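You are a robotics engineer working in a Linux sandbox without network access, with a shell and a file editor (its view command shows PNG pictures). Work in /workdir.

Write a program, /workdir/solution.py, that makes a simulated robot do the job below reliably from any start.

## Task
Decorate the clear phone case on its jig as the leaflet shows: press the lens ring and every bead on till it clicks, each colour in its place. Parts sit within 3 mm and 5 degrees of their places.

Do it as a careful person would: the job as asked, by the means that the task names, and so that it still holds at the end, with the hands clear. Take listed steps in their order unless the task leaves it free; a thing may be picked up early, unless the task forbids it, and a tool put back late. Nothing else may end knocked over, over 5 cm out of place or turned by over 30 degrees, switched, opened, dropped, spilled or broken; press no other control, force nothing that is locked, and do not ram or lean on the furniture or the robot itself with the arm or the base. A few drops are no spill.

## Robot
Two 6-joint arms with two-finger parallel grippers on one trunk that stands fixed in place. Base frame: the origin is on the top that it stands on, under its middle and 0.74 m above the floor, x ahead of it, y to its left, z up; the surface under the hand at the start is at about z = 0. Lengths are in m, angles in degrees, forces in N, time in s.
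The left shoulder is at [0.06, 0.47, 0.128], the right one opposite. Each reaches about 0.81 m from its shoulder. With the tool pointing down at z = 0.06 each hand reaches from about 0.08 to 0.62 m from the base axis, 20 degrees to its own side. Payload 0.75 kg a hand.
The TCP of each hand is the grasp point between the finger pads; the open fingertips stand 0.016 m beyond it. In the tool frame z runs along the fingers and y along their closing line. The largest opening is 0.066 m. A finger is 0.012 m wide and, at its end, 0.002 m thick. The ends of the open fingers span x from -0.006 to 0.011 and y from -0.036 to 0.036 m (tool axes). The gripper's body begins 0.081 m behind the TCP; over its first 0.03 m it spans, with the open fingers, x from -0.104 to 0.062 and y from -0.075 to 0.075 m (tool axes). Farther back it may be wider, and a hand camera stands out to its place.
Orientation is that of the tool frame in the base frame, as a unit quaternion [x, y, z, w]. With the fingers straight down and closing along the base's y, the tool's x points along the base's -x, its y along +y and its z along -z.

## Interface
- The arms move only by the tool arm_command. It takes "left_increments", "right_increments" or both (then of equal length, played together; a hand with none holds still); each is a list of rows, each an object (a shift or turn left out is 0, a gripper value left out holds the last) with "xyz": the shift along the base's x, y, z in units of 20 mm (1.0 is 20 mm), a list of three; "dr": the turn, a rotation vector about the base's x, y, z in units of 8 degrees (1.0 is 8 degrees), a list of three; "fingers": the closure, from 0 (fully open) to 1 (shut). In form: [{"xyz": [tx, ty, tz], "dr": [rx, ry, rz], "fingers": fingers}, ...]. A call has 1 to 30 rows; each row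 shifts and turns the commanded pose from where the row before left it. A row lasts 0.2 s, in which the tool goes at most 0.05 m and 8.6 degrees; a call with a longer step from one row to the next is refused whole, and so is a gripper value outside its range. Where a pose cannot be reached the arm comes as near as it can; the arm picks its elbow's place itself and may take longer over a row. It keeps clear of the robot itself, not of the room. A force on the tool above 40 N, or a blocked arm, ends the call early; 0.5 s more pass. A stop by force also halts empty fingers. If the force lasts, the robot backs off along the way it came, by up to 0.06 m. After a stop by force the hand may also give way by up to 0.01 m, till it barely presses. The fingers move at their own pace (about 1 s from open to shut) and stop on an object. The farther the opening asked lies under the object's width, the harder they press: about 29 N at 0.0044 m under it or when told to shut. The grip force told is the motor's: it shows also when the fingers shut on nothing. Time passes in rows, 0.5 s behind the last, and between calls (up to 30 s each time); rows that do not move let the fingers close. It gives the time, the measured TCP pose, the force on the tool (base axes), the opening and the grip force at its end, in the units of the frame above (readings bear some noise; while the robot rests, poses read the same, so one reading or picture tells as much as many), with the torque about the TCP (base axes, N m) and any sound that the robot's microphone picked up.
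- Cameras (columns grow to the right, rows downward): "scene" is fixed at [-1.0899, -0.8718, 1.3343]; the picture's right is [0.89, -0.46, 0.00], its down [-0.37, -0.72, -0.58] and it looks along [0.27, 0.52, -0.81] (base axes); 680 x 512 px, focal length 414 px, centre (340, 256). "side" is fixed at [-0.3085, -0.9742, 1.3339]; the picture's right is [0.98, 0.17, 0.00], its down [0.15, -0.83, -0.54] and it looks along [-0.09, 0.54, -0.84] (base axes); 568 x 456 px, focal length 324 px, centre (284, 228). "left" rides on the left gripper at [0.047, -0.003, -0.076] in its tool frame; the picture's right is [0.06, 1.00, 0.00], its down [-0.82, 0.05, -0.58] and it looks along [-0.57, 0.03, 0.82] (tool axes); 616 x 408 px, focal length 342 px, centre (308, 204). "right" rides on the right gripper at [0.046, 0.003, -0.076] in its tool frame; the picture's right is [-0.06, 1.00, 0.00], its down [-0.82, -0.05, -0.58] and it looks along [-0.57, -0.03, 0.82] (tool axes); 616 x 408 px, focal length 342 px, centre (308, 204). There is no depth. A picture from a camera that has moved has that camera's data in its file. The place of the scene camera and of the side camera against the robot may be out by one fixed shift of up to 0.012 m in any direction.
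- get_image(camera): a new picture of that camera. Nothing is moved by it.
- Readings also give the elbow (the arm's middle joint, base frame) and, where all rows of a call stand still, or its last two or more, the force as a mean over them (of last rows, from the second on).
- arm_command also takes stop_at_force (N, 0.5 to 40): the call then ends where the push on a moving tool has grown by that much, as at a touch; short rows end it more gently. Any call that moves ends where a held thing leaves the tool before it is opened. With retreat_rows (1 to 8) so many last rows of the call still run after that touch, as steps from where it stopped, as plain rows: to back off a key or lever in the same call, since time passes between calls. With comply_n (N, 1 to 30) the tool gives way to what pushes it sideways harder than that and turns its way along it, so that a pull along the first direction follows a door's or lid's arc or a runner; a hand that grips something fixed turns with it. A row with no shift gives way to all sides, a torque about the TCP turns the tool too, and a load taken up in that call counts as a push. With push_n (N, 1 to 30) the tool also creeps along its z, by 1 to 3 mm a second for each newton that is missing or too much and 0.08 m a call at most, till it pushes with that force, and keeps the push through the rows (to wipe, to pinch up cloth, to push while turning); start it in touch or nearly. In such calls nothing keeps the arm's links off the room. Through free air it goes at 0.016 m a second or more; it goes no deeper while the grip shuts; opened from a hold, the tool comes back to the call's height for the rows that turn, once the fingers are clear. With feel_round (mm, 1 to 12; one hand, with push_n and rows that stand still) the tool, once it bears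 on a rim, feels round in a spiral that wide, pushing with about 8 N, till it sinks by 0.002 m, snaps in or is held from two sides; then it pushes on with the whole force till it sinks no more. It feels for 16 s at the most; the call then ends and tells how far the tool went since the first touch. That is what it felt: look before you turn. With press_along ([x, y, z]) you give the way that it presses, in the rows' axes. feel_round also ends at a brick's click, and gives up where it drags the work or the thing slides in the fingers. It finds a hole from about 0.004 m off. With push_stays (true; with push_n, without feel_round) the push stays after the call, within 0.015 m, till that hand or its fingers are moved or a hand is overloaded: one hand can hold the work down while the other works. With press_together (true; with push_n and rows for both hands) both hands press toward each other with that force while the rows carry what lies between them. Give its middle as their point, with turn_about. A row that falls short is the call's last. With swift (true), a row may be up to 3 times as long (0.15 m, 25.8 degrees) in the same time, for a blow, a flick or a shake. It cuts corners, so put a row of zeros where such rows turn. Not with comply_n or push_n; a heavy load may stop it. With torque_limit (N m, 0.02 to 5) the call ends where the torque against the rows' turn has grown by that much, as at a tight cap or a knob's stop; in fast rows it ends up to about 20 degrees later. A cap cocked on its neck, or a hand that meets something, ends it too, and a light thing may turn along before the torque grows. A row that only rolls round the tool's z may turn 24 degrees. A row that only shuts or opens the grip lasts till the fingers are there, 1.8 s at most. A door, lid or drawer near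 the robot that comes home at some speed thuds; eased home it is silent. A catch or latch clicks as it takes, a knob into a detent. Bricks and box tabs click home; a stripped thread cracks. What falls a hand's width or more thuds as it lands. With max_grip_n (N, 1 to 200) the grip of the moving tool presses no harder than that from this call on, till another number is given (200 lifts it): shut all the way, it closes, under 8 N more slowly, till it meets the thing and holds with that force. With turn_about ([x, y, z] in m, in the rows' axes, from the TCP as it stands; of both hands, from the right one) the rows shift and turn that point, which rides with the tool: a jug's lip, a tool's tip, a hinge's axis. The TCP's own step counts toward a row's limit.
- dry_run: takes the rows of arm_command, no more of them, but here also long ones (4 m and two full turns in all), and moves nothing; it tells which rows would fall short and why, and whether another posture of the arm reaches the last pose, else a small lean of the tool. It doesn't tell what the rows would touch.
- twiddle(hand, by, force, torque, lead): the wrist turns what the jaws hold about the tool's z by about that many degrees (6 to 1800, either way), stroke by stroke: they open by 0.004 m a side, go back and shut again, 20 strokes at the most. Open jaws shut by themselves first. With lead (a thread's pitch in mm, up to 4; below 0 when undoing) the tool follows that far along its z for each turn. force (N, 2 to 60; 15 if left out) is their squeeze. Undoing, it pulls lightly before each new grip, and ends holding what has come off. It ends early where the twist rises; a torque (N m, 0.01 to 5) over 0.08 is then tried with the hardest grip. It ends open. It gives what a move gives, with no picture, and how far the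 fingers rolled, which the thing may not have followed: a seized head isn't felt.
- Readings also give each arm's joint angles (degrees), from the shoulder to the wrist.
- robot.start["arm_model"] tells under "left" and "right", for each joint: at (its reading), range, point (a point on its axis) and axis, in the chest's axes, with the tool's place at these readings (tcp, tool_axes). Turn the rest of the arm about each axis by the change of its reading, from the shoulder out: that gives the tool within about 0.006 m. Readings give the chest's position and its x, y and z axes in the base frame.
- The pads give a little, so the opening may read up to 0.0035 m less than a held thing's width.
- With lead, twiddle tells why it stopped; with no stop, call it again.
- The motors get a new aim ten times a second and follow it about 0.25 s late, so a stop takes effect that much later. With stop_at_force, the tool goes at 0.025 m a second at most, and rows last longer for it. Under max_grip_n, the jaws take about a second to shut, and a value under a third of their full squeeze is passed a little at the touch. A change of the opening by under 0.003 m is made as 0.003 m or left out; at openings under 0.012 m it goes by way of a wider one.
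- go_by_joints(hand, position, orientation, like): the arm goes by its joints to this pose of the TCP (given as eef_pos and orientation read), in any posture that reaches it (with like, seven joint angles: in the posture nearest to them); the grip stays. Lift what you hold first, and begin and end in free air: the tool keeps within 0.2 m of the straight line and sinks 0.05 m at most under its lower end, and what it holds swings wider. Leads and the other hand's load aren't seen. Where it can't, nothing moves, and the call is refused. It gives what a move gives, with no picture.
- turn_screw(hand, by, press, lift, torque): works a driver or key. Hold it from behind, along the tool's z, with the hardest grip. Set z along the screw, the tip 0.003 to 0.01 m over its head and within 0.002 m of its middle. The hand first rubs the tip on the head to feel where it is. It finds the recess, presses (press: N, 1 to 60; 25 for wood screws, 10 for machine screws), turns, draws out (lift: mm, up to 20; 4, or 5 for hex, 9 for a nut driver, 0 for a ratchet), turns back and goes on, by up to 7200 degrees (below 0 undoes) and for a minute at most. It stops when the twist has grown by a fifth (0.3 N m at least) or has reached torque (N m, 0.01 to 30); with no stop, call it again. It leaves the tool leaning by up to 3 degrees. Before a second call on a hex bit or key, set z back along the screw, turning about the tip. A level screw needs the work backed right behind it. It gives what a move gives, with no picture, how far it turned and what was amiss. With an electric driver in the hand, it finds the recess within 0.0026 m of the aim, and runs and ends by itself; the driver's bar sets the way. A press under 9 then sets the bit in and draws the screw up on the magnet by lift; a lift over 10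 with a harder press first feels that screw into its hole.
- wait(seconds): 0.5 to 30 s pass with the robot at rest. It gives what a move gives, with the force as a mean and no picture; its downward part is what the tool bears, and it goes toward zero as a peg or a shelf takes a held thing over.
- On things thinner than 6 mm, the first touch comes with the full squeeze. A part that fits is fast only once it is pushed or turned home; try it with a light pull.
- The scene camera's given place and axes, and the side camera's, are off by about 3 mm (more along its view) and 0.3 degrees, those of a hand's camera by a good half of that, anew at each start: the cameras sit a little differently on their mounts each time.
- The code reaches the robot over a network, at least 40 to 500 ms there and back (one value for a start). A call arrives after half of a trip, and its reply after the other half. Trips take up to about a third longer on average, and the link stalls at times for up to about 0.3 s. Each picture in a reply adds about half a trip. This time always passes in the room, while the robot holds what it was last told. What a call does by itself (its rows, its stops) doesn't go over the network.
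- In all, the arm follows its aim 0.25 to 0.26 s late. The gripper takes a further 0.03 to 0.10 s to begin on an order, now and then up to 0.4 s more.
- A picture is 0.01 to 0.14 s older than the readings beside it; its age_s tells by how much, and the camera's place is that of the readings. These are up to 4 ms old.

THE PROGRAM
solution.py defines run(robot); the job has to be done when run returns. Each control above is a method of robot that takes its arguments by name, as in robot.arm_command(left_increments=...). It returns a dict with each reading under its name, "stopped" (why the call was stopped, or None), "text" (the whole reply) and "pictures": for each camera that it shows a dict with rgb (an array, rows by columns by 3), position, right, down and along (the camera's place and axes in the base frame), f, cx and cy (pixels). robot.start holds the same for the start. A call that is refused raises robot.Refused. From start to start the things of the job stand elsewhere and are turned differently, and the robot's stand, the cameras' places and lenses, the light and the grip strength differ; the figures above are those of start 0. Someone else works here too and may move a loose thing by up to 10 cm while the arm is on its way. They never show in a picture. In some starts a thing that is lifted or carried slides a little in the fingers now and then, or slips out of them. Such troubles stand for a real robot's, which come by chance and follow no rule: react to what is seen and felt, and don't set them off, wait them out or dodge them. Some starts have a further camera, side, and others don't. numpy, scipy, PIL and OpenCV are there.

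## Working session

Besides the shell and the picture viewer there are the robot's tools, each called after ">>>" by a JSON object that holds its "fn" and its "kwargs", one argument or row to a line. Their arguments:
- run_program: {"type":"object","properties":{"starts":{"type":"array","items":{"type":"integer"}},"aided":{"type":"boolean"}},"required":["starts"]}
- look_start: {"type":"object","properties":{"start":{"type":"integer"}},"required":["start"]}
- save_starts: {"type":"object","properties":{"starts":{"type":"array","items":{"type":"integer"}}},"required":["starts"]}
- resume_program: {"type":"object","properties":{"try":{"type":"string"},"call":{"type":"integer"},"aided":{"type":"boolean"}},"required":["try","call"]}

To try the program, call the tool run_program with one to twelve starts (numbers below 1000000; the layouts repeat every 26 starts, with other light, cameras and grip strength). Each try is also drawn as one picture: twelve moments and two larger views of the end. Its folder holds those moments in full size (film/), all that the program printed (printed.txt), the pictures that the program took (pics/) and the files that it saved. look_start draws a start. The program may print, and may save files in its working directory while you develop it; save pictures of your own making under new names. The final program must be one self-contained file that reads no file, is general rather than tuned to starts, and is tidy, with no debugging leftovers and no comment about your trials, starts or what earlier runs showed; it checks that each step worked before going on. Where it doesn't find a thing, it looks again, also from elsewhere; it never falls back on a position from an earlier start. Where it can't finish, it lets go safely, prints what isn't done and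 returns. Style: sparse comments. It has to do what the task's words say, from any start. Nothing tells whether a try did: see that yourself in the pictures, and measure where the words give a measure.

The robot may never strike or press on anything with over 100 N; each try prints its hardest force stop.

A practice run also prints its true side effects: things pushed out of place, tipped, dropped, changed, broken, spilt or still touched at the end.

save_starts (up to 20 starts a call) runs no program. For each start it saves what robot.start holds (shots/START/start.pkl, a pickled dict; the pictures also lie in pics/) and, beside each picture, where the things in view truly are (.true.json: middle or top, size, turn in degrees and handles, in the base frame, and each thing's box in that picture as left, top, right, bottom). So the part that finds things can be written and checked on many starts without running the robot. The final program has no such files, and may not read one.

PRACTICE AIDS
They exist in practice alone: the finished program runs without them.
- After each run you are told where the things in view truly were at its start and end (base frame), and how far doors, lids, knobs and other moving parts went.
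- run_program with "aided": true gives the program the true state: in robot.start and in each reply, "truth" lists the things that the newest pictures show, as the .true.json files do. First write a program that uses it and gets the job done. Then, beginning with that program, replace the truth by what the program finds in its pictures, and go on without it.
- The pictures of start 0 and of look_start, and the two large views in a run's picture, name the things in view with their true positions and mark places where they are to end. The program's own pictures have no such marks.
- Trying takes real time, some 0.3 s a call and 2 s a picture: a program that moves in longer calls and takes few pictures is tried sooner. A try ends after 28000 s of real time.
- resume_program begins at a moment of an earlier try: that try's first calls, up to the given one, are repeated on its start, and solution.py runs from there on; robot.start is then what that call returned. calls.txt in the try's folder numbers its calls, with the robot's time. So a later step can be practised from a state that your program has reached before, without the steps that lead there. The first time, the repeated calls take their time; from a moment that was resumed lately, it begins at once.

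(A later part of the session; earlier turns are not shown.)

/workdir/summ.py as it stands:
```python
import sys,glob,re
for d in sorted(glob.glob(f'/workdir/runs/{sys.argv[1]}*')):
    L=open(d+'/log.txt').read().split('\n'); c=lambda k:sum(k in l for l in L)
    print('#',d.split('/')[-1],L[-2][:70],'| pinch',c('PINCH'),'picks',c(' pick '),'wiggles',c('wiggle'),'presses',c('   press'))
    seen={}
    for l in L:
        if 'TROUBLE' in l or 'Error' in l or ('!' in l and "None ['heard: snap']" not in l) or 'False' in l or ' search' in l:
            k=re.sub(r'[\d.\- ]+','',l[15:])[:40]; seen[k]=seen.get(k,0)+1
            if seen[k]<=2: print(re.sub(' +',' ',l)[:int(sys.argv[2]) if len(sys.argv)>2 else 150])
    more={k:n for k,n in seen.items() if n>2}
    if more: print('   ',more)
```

>>> {"fn": "run_program", "kwargs": {
  "starts": [108,109,110,111,112,113,114,115,116,117,118,119]
}}

```text
start 108: the program ran to its end; ended at 1239 s after 652 calls; force stops 0; side effects: none; picture: runs/038_start108/film.png
truly, at the start (base frame, m): lens ring middle [0.436, -0.347, 0.01], turned -71.0 degrees; yellow bead middle [0.424, -0.258, 0.015], turned -90.0 degrees; green bead middle [0.352, -0.4, 0.007], turned -13.0 degrees; blue bead middle [0.382, -0.195, 0.007], turned -130.0 degrees; denim shorts middle [0.297, 0.464, 0.033], its own corners (two of the hem, then the upper outer ends) [[0.287, 0.418, 0.001], [0.417, 0.427, 0.001], [0.415, 0.532, 0.006], [0.267, 0.557, 0.002]], the middle of its top edge [0.373, 0.484, 0.001], 18% lying open; right bead board middle [0.328, -0.295, 0.007], turned -90.0 degrees; bead phone case middle [0.328, -0.12, 0.029], turned -90.0 degrees; case jig middle [0.328, -0.12, 0.015], turned -90.0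 degrees; bead case leaflet middle [0.591, -0.124, 0.133], turned -90.0 degrees
truly, at the end (base frame, m): lens ring middle [0.386, -0.1, 0.036], turned 94.0 degrees; purple bead middle [0.384, -0.144, 0.041], turned 15.0 degrees; yellow bead middle [0.335, -0.145, 0.041], turned 180.0 degrees; green bead middle [0.335, -0.095, 0.041], turned 47.0 degrees; red bead middle [0.346, -0.119, 0.041], turned -135.0 degrees; green bead middle [0.358, -0.144, 0.041], turned 138.0 degrees; yellow bead middle [0.288, -0.145, 0.041], turned 91.0 degrees; blue bead middle [0.323, -0.12, 0.041], turned -135.0 degrees; yellow bead middle [0.311, -0.095, 0.041], turned 45.0 degrees; green bead middle [0.264, -0.145, 0.041], turned 60.0 degrees; red bead middle [0.299, -0.12, 0.041], turned 42.0 degrees; green bead middle [0.311, -0.145, 0.041], turned -106.0 degrees; yellow bead middle [0.358, -0.094, 0.041], turned -105.0 degrees; yellow bead middle [0.276, -0.12, 0.041], turned 75.0 degrees; red bead middle [0.264, -0.095, 0.041], turned 9.0 degrees; green bead middle [0.288, -0.095, 0.041], turned -114.0 degrees
The ring and all beads have clicked into their places.

start 109: the program ran to its end; ended at 1352 s after 752 calls; force stops 0; side effects: none; picture: runs/038_start109/film.png
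truly, at the start (base frame, m): lens ring middle [0.4, -0.145, 0.013], turned -90.0 degrees; yellow bead middle [0.23, -0.112, 0.015], turned -149.0 degrees; green bead middle [0.398, -0.191, 0.015], turned 25.0 degrees; blue bead middle [0.21, -0.204, 0.007], turned -10.0 degrees; green bead middle [0.433, 0.123, 0.007], turned -87.0 degrees; red bead middle [0.406, 0.102, 0.007], turned 25.0 degrees; green bead middle [0.366, 0.289, 0.007], turned 3.0 degrees; yellow bead middle [0.376, -0.097, 0.016], turned 85.0 degrees; yellow bead middle [0.413, 0.158, 0.015], turned -41.0 degrees; red bead middle [0.424, 0.195, 0.015], turned 125.0 degrees; green bead middle [0.388, 0.222, 0.015], turned -148.0 degrees; right bead board middle [0.328, -0.145, 0.007], turned -90.0 degrees; bead phone case middle [0.328, 0.03, 0.029], turned -90.0 degrees; left bead board middle [0.34, 0.198, 0.007], turned -85.0 degrees; case jig middle [0.328, 0.03, 0.015], turned -90.0 degrees; bead case leaflet middle [0.564, 0.102, 0.133], turned -91.0 degrees
truly, at the end (base frame, m): lens ring middle [0.386, 0.05, 0.036], turned -89.0 degrees; purple bead middle [0.384, 0.005, 0.041], turned 76.0 degrees; yellow bead middle [0.358, 0.055, 0.041], turned 97.0 degrees; green bead middle [0.358, 0.005, 0.041], turned 75.0 degrees; red bead middle [0.346, 0.03, 0.041], turned -28.0 degrees; green bead middle [0.311, 0.005, 0.041], turned -31.0 degrees; yellow bead middle [0.335, 0.005, 0.041], turned 104.0 degrees; blue bead middle [0.323, 0.03, 0.041], turned -34.0 degrees; yellow bead middle [0.288, 0.005, 0.041], turned 121.0 degrees; green bead middle [0.264, 0.005, 0.041], turned 157.0 degrees; red bead middle [0.299, 0.03, 0.041], turned -59.0 degrees; green bead middle [0.335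, 0.055, 0.041], turned 0.0 degrees; yellow bead middle [0.311, 0.055, 0.041], turned 135.0 degrees; yellow bead middle [0.276, 0.03, 0.041], turned 122.0 degrees; red bead middle [0.264, 0.055, 0.041], turned -88.0 degrees; green bead middle [0.288, 0.055, 0.041], turned 134.0 degrees
red bead 4 from the lens end: the part is not where it was seen
The ring and all beads have clicked into their places.

start 110: the program ran to its end; ended at 1352 s after 713 calls; force stops 0; side effects: none; picture: runs/038_start110/film.png
truly, at the start (base frame, m): lens ring middle [0.426, -0.236, 0.013], turned -161.0 degrees; yellow bead middle [0.313, -0.144, 0.007], turned 58.0 degrees; green bead middle [0.378, -0.34, 0.007], turned 65.0 degrees; green bead middle [0.381, -0.191, 0.015], turned 139.0 degrees; blue bead middle [0.26, -0.245, 0.019], turned -90.0 degrees; green bead middle [0.305, 0.105, 0.019], turned -90.0 degrees; red bead middle [0.414, 0.06, 0.015], turned 156.0 degrees; green bead middle [0.301, 0.187, 0.008], turned 111.0 degrees; yellow bead middle [0.413, 0.101, 0.015], turned 3.0 degrees; red bead middle [0.414, 0.147, 0.015], turned -173.0 degrees; green bead middle [0.384, 0.147, 0.015], turned -49.0 degrees; bead phone case middle [0.328, -0.07, 0.029], turned -90.0 degrees; left bead board middle [0.328, 0.105, 0.007], turned -90.0 degrees; case jig middle [0.328, -0.07, 0.015], turned -90.0 degrees; right bead board middle [0.328, -0.245, 0.007], turned -90.0 degrees; bead case leaflet middle [0.564, -0.118, 0.133], turned -89.0 degrees
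truly, at the end (base frame, m): lens ring middle [0.386, -0.05, 0.036], turned 64.0 degrees; yellow bead middle [0.311, -0.045, 0.041], turned -135.0 degrees; green bead middle [0.358, -0.095, 0.041], turned 21.0 degrees; red bead middle [0.347, -0.07, 0.041], turned -28.0 degrees; green bead middle [0.311, -0.095, 0.041], turned 45.0 degrees; yellow bead middle [0.335, -0.095, 0.041], turned 76.0 degrees; blue bead middle [0.323, -0.07, 0.041], turned 89.0 degrees; yellow bead middle [0.288, -0.095, 0.041], turned 75.0 degrees; green bead middle [0.288, -0.045, 0.041], turned -107.0 degrees; red bead middle [0.3, -0.07, 0.041], turned 90.0 degrees; green bead middle [0.335, -0.045, 0.041], turned -163.0 degrees; yellow bead middle [0.358, -0.045, 0.041], turned 62.0 degrees; yellow bead middle [0.276, -0.07, 0.041], turned 89.0 degrees; red bead middle [0.264, -0.045, 0.041], turned 105.0 degrees; green bead middle [0.264, -0.095, 0.041], turned 74.0 degrees; denim shorts middle [0.297, 0.514, 0.033], its own corners (two of the hem, then the upper outer ends) [[0.287, 0.468, 0.001], [0.417, 0.477, 0.001], [0.415, 0.582, 0.006], [0.267, 0.607, 0.002]], the middle of its top edge [0.373, 0.534, 0.001], 18% lying open
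truly, parts that move: brown carton left bottom flap turns from 90 (shut) to 0 (open) degrees: 0 at the start, 0 to 0 on the way, 0 at the end
The ring and all beads have clicked into their places.

start 111: the program ran to its end; ended at 1285 s after 646 calls; force stops 0; side effects: none; picture: runs/038_start111/film.png
truly, at the start (base frame, m): lens ring middle [0.431, -0.206, 0.012], turned 61.0 degrees; green bead middle [0.373, -0.349, 0.007], turned 134.0 degrees; green bead middle [0.387, 0.132, 0.015], turned -48.0 degrees; red bead middle [0.341, 0.049, 0.008], turned 0.0 degrees; green bead middle [0.352, 0.201, 0.019], turned -90.0 degrees; yellow bead middle [0.305, -0.147, 0.019], turned -90.0 degrees; red bead middle [0.421, 0.111, 0.015], turned 79.0 degrees; green bead middle [0.402, 0.17, 0.015], turned 29.0 degrees; bead phone case middle [0.328, -0.02, 0.029], turned -90.0 degrees; case jig middle [0.328, -0.02, 0.015], turned -90.0 degrees; left bead board middle [0.33, 0.153, 0.007], turned -90.0 degrees; right bead board middle [0.328, -0.195, 0.007], turned -90.0 degrees; bead case leaflet middle [0.591, 0.07, 0.133], turned -86.0 degrees
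truly, at the end (base frame, m): lens ring middle [0.386, 0.0, 0.036], turned 45.0 degrees; purple bead middle [0.384, -0.045, 0.041], turned 60.0 degrees; yellow bead middle [0.311, 0.005, 0.041], turned -118.0 degrees; green bead middle [0.311, -0.045, 0.041], turned 47.0 degrees; red bead middle [0.347, -0.02, 0.041], turned 34.0 degrees; green bead middle [0.358, -0.045, 0.041], turned 62.0 degrees; yellow bead middle [0.276, -0.02, 0.041], turned 61.0 degrees; blue bead middle [0.323, -0.02, 0.041], turned -119.0 degrees; yellow bead middle [0.288, -0.045, 0.041], turned 105.0 degrees; green bead middle [0.264, -0.045, 0.041], turned 104.0 degrees; red bead middle [0.3, -0.02, 0.041], turned -74.0 degrees; green bead middle [0.335, 0.005, 0.041], turned 73.0 degrees; yellow bead middle [0.358, 0.005, 0.041], turned 104.0 degrees; yellow bead middle [0.335, -0.045, 0.041], turned 90.0 degrees; red bead middle [0.264, 0.005, 0.041], turned 120.0 degrees; green bead middle [0.288, 0.005, 0.041], turned 120.0 degrees
The ring and all beads have clicked into their places.

start 112: the program ran to its end; ended at 1401 s after 668 calls; force stops 0; side effects: none; picture: runs/038_start112/film.png
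truly, at the start (base frame, m): lens ring middle [0.435, -0.213, 0.009], turned -63.0 degrees; purple bead middle [0.21, -0.312, 0.007], turned -178.0 degrees; yellow bead middle [0.227, -0.25, 0.015], turned 73.0 degrees; green bead middle [0.305, -0.374, 0.007], turned -27.0 degrees; green bead middle [0.296, -0.149, 0.007], turned -164.0 degrees; blue bead middle [0.376, -0.203, 0.015], turned 15.0 degrees; green bead middle [0.387, 0.128, 0.015], turned -180.0 degrees; red bead middle [0.405, 0.095, 0.015], turned -88.0 degrees; green bead middle [0.445, 0.186, 0.007], turned -148.0 degrees; yellow bead middle [0.349, -0.161, 0.007], turned -106.0 degrees; yellow bead middle [0.371, 0.194, 0.007], turned 14.0 degrees; red bead middle [0.336, 0.016, 0.007], turned -122.0 degrees; green bead middle [0.407, 0.065, 0.015], turned -108.0 degrees; left bead board middle [0.328, 0.105, 0.007], turned -90.0 degrees; bead phone case middle [0.328, -0.07, 0.029], turned -90.0 degrees; case jig middle [0.328, -0.07, 0.015], turned -90.0 degrees
truly, at the end (base frame, m): lens ring middle [0.386, -0.05, 0.036], turned 103.0 degrees; yellow bead middle [0.358, -0.045, 0.041], turned 61.0 degrees; red bead middle [0.3, -0.07, 0.041], turned 90.0 degrees; green bead middle [0.335, -0.045, 0.041], turned -117.0 degrees; yellow bead middle [0.288, -0.095, 0.041], turned 103.0 degrees; blue bead middle [0.323, -0.07, 0.041], turned 2.0 degrees; yellow bead middle [0.311, -0.045, 0.041], turned 46.0 degrees; green bead middle [0.288, -0.045, 0.041], turned 0.0 degrees; red bead middle [0.264, -0.045, 0.041], turned 104.0 degrees; green bead middle [0.264, -0.095, 0.041], turned -54.0 degrees; yellow bead middle [0.335, -0.095, 0.041], turned 46.0 degrees; yellow bead middle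 [0.276, -0.07, 0.041], turned 53.0 degrees; red bead middle [0.347, -0.07, 0.041], turned 81.0 degrees; green bead middle [0.311, -0.095, 0.041], turned 75.0 degrees; denim shorts middle [0.297, 0.514, 0.033], its own corners (two of the hem, then the upper outer ends) [[0.287, 0.468, 0.001], [0.417, 0.477, 0.001], [0.415, 0.582, 0.006], [0.267, 0.607, 0.002]], the middle of its top edge [0.373, 0.534, 0.001], 18% lying open; yellow backdrop cloth middle [0.332, -0.707, 0.027], its own corners [[0.269, -0.603, 0.001], [0.334, -0.664, 0.001], [0.393, -0.761, 0.029], [0.372, -0.654, 0.017]], 18% lying open
purple bead 1 from the lens end: the part is not where it was seen
red bead 4 from the lens end: the right arm stopped short
The ring and all beads have clicked into their places.

start 113: the program ran to its end; ended at 1459 s after 713 calls; force stops 0; side effects: none; picture: runs/038_start113/film.png
truly, at the start (base frame, m): lens ring middle [0.408, -0.107, 0.013], turned -88.0 degrees; yellow bead middle [0.42, -0.059, 0.015], turned 105.0 degrees; green bead middle [0.424, -0.179, 0.015], turned 65.0 degrees; blue bead middle [0.367, -0.011, 0.007], turned -120.0 degrees; green bead middle [0.425, 0.294, 0.015], turned -99.0 degrees; red bead middle [0.381, 0.322, 0.015], turned 50.0 degrees; yellow bead middle [0.32, -0.003, 0.007], turned 68.0 degrees; yellow bead middle [0.39, 0.24, 0.015], turned 131.0 degrees; red bead middle [0.403, 0.184, 0.015], turned 101.0 degrees; green bead middle [0.35, 0.207, 0.019], turned -90.0 degrees; right bead board middle [0.336, -0.109, 0.007], turned -88.0 degrees; bead phone case middle [0.328, 0.08, 0.029], turned -90.0 degrees; left bead board middle [0.328, 0.255, 0.007], turned -90.0 degrees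; case jig middle [0.328, 0.08, 0.015], turned -90.0 degrees; bead case leaflet middle [0.57, 0.072, 0.133], turned -88.0 degrees
truly, at the end (base frame, m): lens ring middle [0.386, 0.1, 0.036], turned -14.0 degrees; purple bead middle [0.384, 0.056, 0.041], turned 72.0 degrees; yellow bead middle [0.276, 0.08, 0.041], turned 90.0 degrees; green bead middle [0.264, 0.055, 0.041], turned 104.0 degrees; red bead middle [0.346, 0.081, 0.041], turned 136.0 degrees; green bead middle [0.358, 0.056, 0.041], turned -18.0 degrees; yellow bead middle [0.335, 0.056, 0.041], turned 135.0 degrees; blue bead middle [0.323, 0.08, 0.041], turned 153.0 degrees; yellow bead middle [0.311, 0.105, 0.041], turned -45.0 degrees; green bead middle [0.288, 0.105, 0.041], turned 90.0 degrees; red bead middle [0.299, 0.08, 0.041], turned 135.0 degrees; green bead middle [0.335, 0.106, 0.041], turned 133.0 degrees; yellow bead middle [0.358, 0.106, 0.041], turned 126.0 degrees; yellow bead middle [0.288, 0.055, 0.041], turned 135.0 degrees; red bead middle [0.264, 0.105, 0.041], turned 133.0 degrees; green bead middle [0.311, 0.055, 0.041], turned 177.0 degrees
truly, parts that move: brown carton back bottom flap turns from 90 (shut) to 0 (open) degrees: 0 at the start, 0 to 0 on the way, 0 at the end
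The ring and all beads have clicked into their places.

start 114: the program ran to its end; ended at 1407 s after 748 calls; force stops 0; side effects: none; picture: runs/038_start114/film.png
truly, at the start (base frame, m): lens ring middle [0.436, -0.252, 0.01], turned -142.0 degrees; purple bead middle [0.378, -0.215, 0.015], turned 34.0 degrees; green bead middle [0.389, -0.32, 0.015], turned 151.0 degrees; green bead middle [0.389, -0.256, 0.015], turned -101.0 degrees; yellow bead middle [0.287, 0.005, 0.007], turned -132.0 degrees; blue bead middle [0.435, -0.162, 0.007], turned -177.0 degrees; green bead middle [0.41, 0.094, 0.015], turned -17.0 degrees; red bead middle [0.414, 0.14, 0.015], turned 87.0 degrees; green bead middle [0.394, 0.179, 0.015], turned 99.0 degrees; yellow bead middle [0.328, 0.021, 0.007], turned -43.0 degrees; green bead middle [0.308, 0.213, 0.007], turned -179.0 degrees; left bead board middle [0.328, 0.105, 0.007], turned -90.0 degrees; bead phone case middle [0.328, -0.07, 0.029], turned -90.0 degrees; case jig middle [0.328, -0.07, 0.015], turned -90.0 degrees; bead case leaflet middle [0.568, 0.003, 0.133], turned -92.0 degrees; right bead board middle [0.328, -0.245, 0.007], turned -90.0 degrees
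truly, at the end (base frame, m): lens ring middle [0.386, -0.051, 0.036], turned -99.0 degrees; purple bead middle [0.384, -0.095, 0.041], turned 83.0 degrees; yellow bead middle [0.359, -0.045, 0.041], turned 76.0 degrees; green bead middle [0.358, -0.095, 0.041], turned 178.0 degrees; red bead middle [0.347, -0.07, 0.041], turned 56.0 degrees; green bead middle [0.311, -0.095, 0.041], turned 74.0 degrees; yellow bead middle [0.288, -0.095, 0.041], turned -106.0 degrees; blue bead middle [0.323, -0.07, 0.041], turned 44.0 degrees; yellow bead middle [0.335, -0.095, 0.041], turned 76.0 degrees; green bead middle [0.264, -0.095, 0.041], turned 44.0 degrees; red bead middle [0.265, -0.045, 0.041], turned 104.0 degrees; green bead middle [0.288, -0.045, 0.041], turned 104.0 degrees; yellow bead middle [0.312, -0.045, 0.041], turned 59.0 degrees; yellow bead middle [0.276, -0.07, 0.041], turned 89.0 degrees; red bead middle [0.3, -0.07, 0.041], turned -108.0 degrees; green bead middle [0.335, -0.045, 0.041], turned 0.0 degrees
red bead 4 from the lens end: the part does not go in
The ring and all beads have clicked into their places.

start 115: the program ran to its end; ended at 1305 s after 700 calls; force stops 0; side effects: none; picture: runs/038_start115/film.png
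truly, at the start (base frame, m): lens ring middle [0.4, -0.145, 0.013], turned -90.0 degrees; yellow bead middle [0.416, -0.079, 0.015], turned 140.0 degrees; green bead middle [0.38, -0.197, 0.015], turned -132.0 degrees; green bead middle [0.384, 0.164, 0.015], turned -62.0 degrees; red bead middle [0.344, 0.116, 0.009], turned 2.0 degrees; green bead middle [0.456, 0.239, 0.007], turned -161.0 degrees; yellow bead middle [0.377, -0.06, 0.007], turned -65.0 degrees; yellow bead middle [0.417, 0.146, 0.015], turned 108.0 degrees; red bead middle [0.305, 0.253, 0.019], turned -90.0 degrees; left bead board middle [0.328, 0.205, 0.007], turned -90.0 degrees; bead phone case middle [0.328, 0.03, 0.029], turned -90.0 degrees; right bead board middle [0.328, -0.145, 0.007], turned -90.0 degrees; case jig middle [0.328, 0.03, 0.015], turned -90.0 degrees; bead case leaflet middle [0.573, 0.057, 0.133], turned -87.0 degrees
truly, at the end (base frame, m): lens ring middle [0.386, 0.05, 0.036], turned 107.0 degrees; purple bead middle [0.384, 0.005, 0.041], turned 99.0 degrees; yellow bead middle [0.311, 0.055, 0.041], turned 93.0 degrees; green bead middle [0.358, 0.005, 0.041], turned 75.0 degrees; red bead middle [0.346, 0.03, 0.041], turned 120.0 degrees; green bead middle [0.311, 0.005, 0.041], turned -177.0 degrees; yellow bead middle [0.288, 0.005, 0.041], turned -25.0 degrees; blue bead middle [0.323, 0.03, 0.041], turned -106.0 degrees; yellow bead middle [0.335, 0.005, 0.041], turned 0.0 degrees; green bead middle [0.288, 0.055, 0.041], turned 134.0 degrees; red bead middle [0.299, 0.03, 0.041], turned 97.0 degrees; green bead middle [0.264, 0.005, 0.041], turned -68.0 degrees; yellow bead middle [0.358, 0.055, 0.041], turned 163.0 degrees; yellow bead middle [0.276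, 0.03, 0.041], turned 119.0 degrees; red bead middle [0.264, 0.055, 0.041], turned 64.0 degrees; green bead middle [0.335, 0.055, 0.041], turned 135.0 degrees
truly, parts that move: brown carton back bottom flap turns from 90 (shut) to 0 (open) degrees: 0 at the start, 0 to 0 on the way, 0 at the end; brown carton left bottom flap turns from 90 (shut) to 0 (open) degrees: 0 at the start, 0 to 0 on the way, 0 at the end; brown carton front bottom flap turns from 90 (shut) to 0 (open) degrees: 0 at the start, 0 to 0 on the way, 0 at the end
The ring and all beads have clicked into their places.

start 116: the program ran to its end; ended at 1458 s after 742 calls; force stops 0; side effects: none; picture: runs/038_start116/film.png
truly, at the start (base frame, m): lens ring middle [0.388, -0.237, 0.013], turned -75.0 degrees; purple bead middle [0.331, -0.154, 0.007], turned 105.0 degrees; yellow bead middle [0.412, -0.185, 0.015], turned 53.0 degrees; green bead middle [0.423, -0.284, 0.015], turned -99.0 degrees; blue bead middle [0.381, -0.145, 0.007], turned 98.0 degrees; green bead middle [0.305, 0.105, 0.019], turned -90.0 degrees; red bead middle [0.415, 0.132, 0.015], turned 7.0 degrees; red bead middle [0.401, 0.057, 0.015], turned 135.0 degrees; bead phone case middle [0.328, -0.07, 0.029], turned -90.0 degrees; left bead board middle [0.328, 0.105, 0.007], turned -90.0 degrees; case jig middle [0.328, -0.07, 0.015], turned -90.0 degrees; right bead board middle [0.328, -0.245, 0.007], turned -90.0 degrees; bead case leaflet middle [0.586, 0.003, 0.133], turned -89.0 degrees; lens board middle [0.098, 0.085, -0.136], turned -90.0 degrees; shutter remote middle [0.03, 0.025, -0.122], turned -90.0 degrees; fill light middle [0.03, 0.135, -0.121], turned -90.0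 degrees
truly, at the end (base frame, m): lens ring middle [0.386, -0.05, 0.036], turned 90.0 degrees; purple bead middle [0.385, -0.094, 0.041], turned -6.0 degrees; yellow bead middle [0.335, -0.095, 0.041], turned 45.0 degrees; green bead middle [0.335, -0.045, 0.041], turned 61.0 degrees; red bead middle [0.347, -0.07, 0.041], turned 45.0 degrees; green bead middle [0.359, -0.095, 0.041], turned 47.0 degrees; yellow bead middle [0.288, -0.095, 0.041], turned 75.0 degrees; blue bead middle [0.323, -0.07, 0.041], turned -150.0 degrees; yellow bead middle [0.311, -0.045, 0.041], turned 91.0 degrees; green bead middle [0.288, -0.045, 0.041], turned -123.0 degrees; red bead middle [0.3, -0.07, 0.041], turned 57.0 degrees; green bead middle [0.265, -0.095, 0.041], turned 73.0 degrees; yellow bead middle [0.358, -0.045, 0.041], turned 134.0 degrees; yellow bead middle [0.276, -0.07, 0.041], turned -168.0 degrees; red bead middle [0.264, -0.045, 0.041], turned 90.0 degrees; green bead middle [0.312, -0.095, 0.041], turned -105.0 degrees
red bead 4 from the lens end: the part does not go in
The ring and all beads have clicked into their places.

start 117: the program ran to its end; ended at 1307 s after 687 calls; force stops 0; side effects: none; picture: runs/038_start117/film.png
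truly, at the start (base frame, m): lens ring middle [0.426, -0.171, 0.013], turned -38.0 degrees; yellow bead middle [0.382, -0.125, 0.015], turned -84.0 degrees; green bead middle [0.38, -0.307, 0.007], turned 39.0 degrees; green bead middle [0.438, -0.234, 0.007], turned -41.0 degrees; green bead middle [0.382, 0.163, 0.015], turned -41.0 degrees; red bead middle [0.403, 0.115, 0.015], turned -163.0 degrees; green bead middle [0.436, 0.161, 0.007], turned -179.0 degrees; yellow bead middle [0.413, 0.195, 0.015], turned 64.0 degrees; green bead middle [0.438, 0.118, 0.007], turned -18.0 degrees; bead phone case middle [0.328, -0.02, 0.029], turned -90.0 degrees; left bead board middle [0.328, 0.155, 0.007], turned -90.0 degrees; case jig middle [0.328, -0.02, 0.015], turned -90.0 degrees; right bead board middle [0.328, -0.195, 0.007], turned -90.0 degrees; bead case leaflet middle [0.584, -0.046, 0.133], turned -94.0 degrees
truly, at the end (base frame, m): lens ring middle [0.386, 0.0, 0.036], turned 37.0 degrees; purple bead middle [0.384, -0.045, 0.041], turned -165.0 degrees; yellow bead middle [0.311, 0.005, 0.041], turned 76.0 degrees; green bead middle [0.358, -0.045, 0.041], turned 60.0 degrees; red bead middle [0.347, -0.02, 0.041], turned 105.0 degrees; green bead middle [0.311, -0.045, 0.041], turned 45.0 degrees; yellow bead middle [0.288, -0.045, 0.041], turned 104.0 degrees; blue bead middle [0.323, -0.02, 0.041], turned -84.0 degrees; yellow bead middle [0.335, -0.045, 0.041], turned -91.0 degrees; green bead middle [0.335, 0.005, 0.041], turned 123.0 degrees; red bead middle [0.3, -0.02, 0.041], turned 60.0 degrees; green bead middle [0.288, 0.005, 0.041], turned 102.0 degrees; yellow bead middle [0.358, 0.005, 0.041], turned 162.0 degrees; yellow bead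 middle [0.276, -0.02, 0.041], turned 107.0 degrees; red bead middle [0.264, 0.005, 0.041], turned 83.0 degrees; green bead middle [0.264, -0.045, 0.041], turned 105.0 degrees
The ring and all beads have clicked into their places.

start 118: the program ran to its end; ended at 1278 s after 667 calls; force stops 0; side effects: none; picture: runs/038_start118/film.png
truly, at the start (base frame, m): lens ring middle [0.437, -0.121, 0.009], turned -12.0 degrees; purple bead middle [0.379, -0.126, 0.015], turned 109.0 degrees; yellow bead middle [0.385, -0.169, 0.015], turned 170.0 degrees; green bead middle [0.364, -0.285, 0.007], turned 122.0 degrees; green bead middle [0.417, -0.203, 0.015], turned 94.0 degrees; blue bead middle [0.26, -0.195, 0.019], turned -90.0 degrees; green bead middle [0.318, 0.071, 0.007], turned -98.0 degrees; red bead middle [0.402, 0.121, 0.015], turned 154.0 degrees; green bead middle [0.309, 0.238, 0.007], turned 103.0 degrees; yellow bead middle [0.305, -0.147, 0.019], turned -90.0 degrees; yellow bead middle [0.392, 0.185, 0.015], turned 107.0 degrees; red bead middle [0.404, 0.227, 0.015], turned 70.0 degrees; green bead middle [0.262, 0.243, 0.007], turned -55.0 degrees; bead phone case middle [0.328, -0.02, 0.029], turned -90.0 degrees; left bead board middle [0.328, 0.155, 0.007], turned -90.0 degrees; right bead board middle [0.328, -0.195, 0.007], turned -90.0 degrees
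truly, at the end (base frame, m): lens ring middle [0.385, 0.0, 0.036], turned -11.0 degrees; yellow bead middle [0.311, 0.005, 0.041], turned 120.0 degrees; green bead middle [0.358, -0.045, 0.041], turned 60.0 degrees; red bead middle [0.346, -0.02, 0.041], turned -112.0 degrees; green bead middle [0.311, -0.045, 0.041], turned 86.0 degrees; yellow bead middle [0.276, -0.02, 0.041], turned 101.0 degrees; blue bead middle [0.323, -0.02, 0.041], turned -90.0 degrees; yellow bead middle [0.335, -0.045, 0.041], turned 102.0 degrees; green bead middle [0.264, -0.045, 0.041], turned 95.0 degrees; red bead middle [0.299, -0.02, 0.041], turned 103.0 degrees; green bead middle [0.287, 0.005, 0.041], turned 117.0 degrees; yellow bead middle [0.358, 0.005, 0.041], turned -146.0 degrees; yellow bead middle [0.288, -0.045, 0.041], turned 103.0 degrees; red bead middle [0.264, 0.005, 0.041], turned 117.0 degrees; green bead middle [0.334, 0.005, 0.041], turned 133.0 degrees; denim shorts middle [0.297, 0.564, 0.033], its own corners (two of the hem, then the upper outer ends) [[0.287, 0.518, 0.001], [0.417, 0.527, 0.001], [0.415, 0.632, 0.006], [0.267, 0.657, 0.002]], the middle of its top edge [0.373, 0.584, 0.001], 18% lying open
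The ring and all beads have clicked into their places.

start 119: the program ran to its end; ended at 1308 s after 668 calls; force stops 0; side effects: none; picture: runs/038_start119/film.png
truly, at the start (base frame, m): lens ring middle [0.425, -0.258, 0.013], turned 139.0 degrees; purple bead middle [0.269, -0.351, 0.007], turned 178.0 degrees; green bead middle [0.339, -0.378, 0.007], turned -157.0 degrees; red bead middle [0.403, 0.075, 0.015], turned 81.0 degrees; green bead middle [0.407, 0.174, 0.015], turned 77.0 degrees; yellow bead middle [0.365, -0.162, 0.007], turned 86.0 degrees; yellow bead middle [0.349, 0.017, 0.007], turned 104.0 degrees; red bead middle [0.419, 0.036, 0.015], turned 109.0 degrees; green bead middle [0.387, 0.116, 0.015], turned 58.0 degrees; left bead board middle [0.328, 0.105, 0.007], turned -90.0 degrees; bead phone case middle [0.328, -0.07, 0.029], turned -90.0 degrees; case jig middle [0.328, -0.07, 0.015], turned -90.0 degrees; right bead board middle [0.328, -0.245, 0.007], turned -90.0 degrees; bead case leaflet middle [0.577, -0.1, 0.133], turned -94.0 degrees
truly, at the end (base frame, m): lens ring middle [0.386, -0.05, 0.036], turned -26.0 degrees; yellow bead middle [0.358, -0.045, 0.041], turned 61.0 degrees; green bead middle [0.335, -0.045, 0.041], turned 60.0 degrees; red bead middle [0.347, -0.07, 0.041], turned 46.0 degrees; yellow bead middle [0.288, -0.095, 0.041], turned 75.0 degrees; blue bead middle [0.323, -0.07, 0.041], turned 58.0 degrees; yellow bead middle [0.311, -0.045, 0.041], turned 91.0 degrees; green bead middle [0.264, -0.095, 0.041], turned 3.0 degrees; red bead middle [0.3, -0.07, 0.041], turned 86.0 degrees; green bead middle [0.311, -0.095, 0.041], turned 73.0 degrees; yellow bead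 middle [0.335, -0.095, 0.041], turned 45.0 degrees; yellow bead middle [0.276, -0.07, 0.041], turned 90.0 degrees; red bead middle [0.264, -0.045, 0.041], turned 105.0 degrees; green bead middle [0.288, -0.045, 0.041], turned 105.0 degrees; denim shorts middle [0.297, 0.514, 0.033], its own corners (two of the hem, then the upper outer ends) [[0.287, 0.468, 0.001], [0.417, 0.477, 0.001], [0.416, 0.582, 0.006], [0.267, 0.607, 0.002]], the middle of its top edge [0.373, 0.534, 0.001], 18% lying open; yellow backdrop cloth middle [0.332, -0.708, 0.027], its own corners [[0.269, -0.603, 0.001], [0.334, -0.664, 0.001], [0.393, -0.761, 0.029], [0.371, -0.654, 0.017]], 18% lying open
truly, parts that move: brown carton left bottom flap turns from 90 (shut) to 0 (open) degrees: 0 at the start, 0 to 0 on the way, 0 at the end
The ring and all beads have clicked into their places.
```

```bash
cd /workdir && python3 summ.py 038 150
```

```text
# 038_start108  652 1239 1356 END ++++++++++++++++ 16 | pinch 6 picks 22 wiggles 16 presses 19
# 038_start109  752 1352 1527 END ++++++++++++++++ 16 | pinch 7 picks 23 wiggles 18 presses 22
 253 440 469 TROUBLE inspect the part is not where it was seen v60:0.14/86 v60 0.00 [0. 0. 0.]
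# 038_start110  713 1352 1440 END ++++++++++++++++ 16 | pinch 10 picks 26 wiggles 17 presses 16
# 038_start111  646 1285 1343 END ++++++++++++++++ 16 | pinch 8 picks 24 wiggles 16 presses 16
# 038_start112  668 1401 1473 END ++++++++++++++++ 16 | pinch 8 picks 24 wiggles 16 presses 18
 97 190 177 TROUBLE inspect the part is not where it was seen v37:0.91/84 v38:0.45/84 v39:0.32/84 v39 0.20 [ 0.1 -0.9 6. ]
 99 194 180 search v40-40 [[-135, -187, 6]]
 227 476 463 ! stopped in row 11 (right hand): the held thing left the tool; the commanded pose is now the measured one []
 227 476 463 TROUBLE travel the right arm stopped short v59:0.94/88 v60:0.90/89 v61 0.81 [-0.1 0.2 0.1]
 230 480 468 search v62-62 [[75, 164, 14], [-160, 154, 6], [-192, -97, 6]]
# 038_start113  713 1459 1573 END ++++++++++++++++ 16 | pinch 10 picks 26 wiggles 22 presses 16
# 038_start114  748 1407 1527 END ++++++++++++++++ 16 | pinch 10 picks 27 wiggles 23 presses 16
 281 505 539 TROUBLE insert the part does not go in v59:0.95/88 v60:0.91/89 v63 0.37 [ 0.4 0.7 -3.7]
 295 533 564 sits red bead 4 from the lens end False v65 0.00 [0. 0. 0.] 0
# 038_start115  700 1305 1404 END ++++++++++++++++ 16 | pinch 9 picks 25 wiggles 18 presses 17
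# 038_start116  742 1458 1554 END ++++++++++++++++ 16 | pinch 8 picks 25 wiggles 18 presses 21
 248 484 491 TROUBLE insert the part does not go in v59:0.91/87 v60:0.84/89 v61 0.77 [ 0.2 -0.3 0.1]
# 038_start117  687 1306 1440 END ++++++++++++++++ 16 | pinch 8 picks 24 wiggles 21 presses 16
# 038_start118  667 1278 1369 END ++++++++++++++++ 16 | pinch 9 picks 25 wiggles 16 presses 16
# 038_start119  668 1308 1393 END ++++++++++++++++ 16 | pinch 10 picks 26 wiggles 16 presses 16
```

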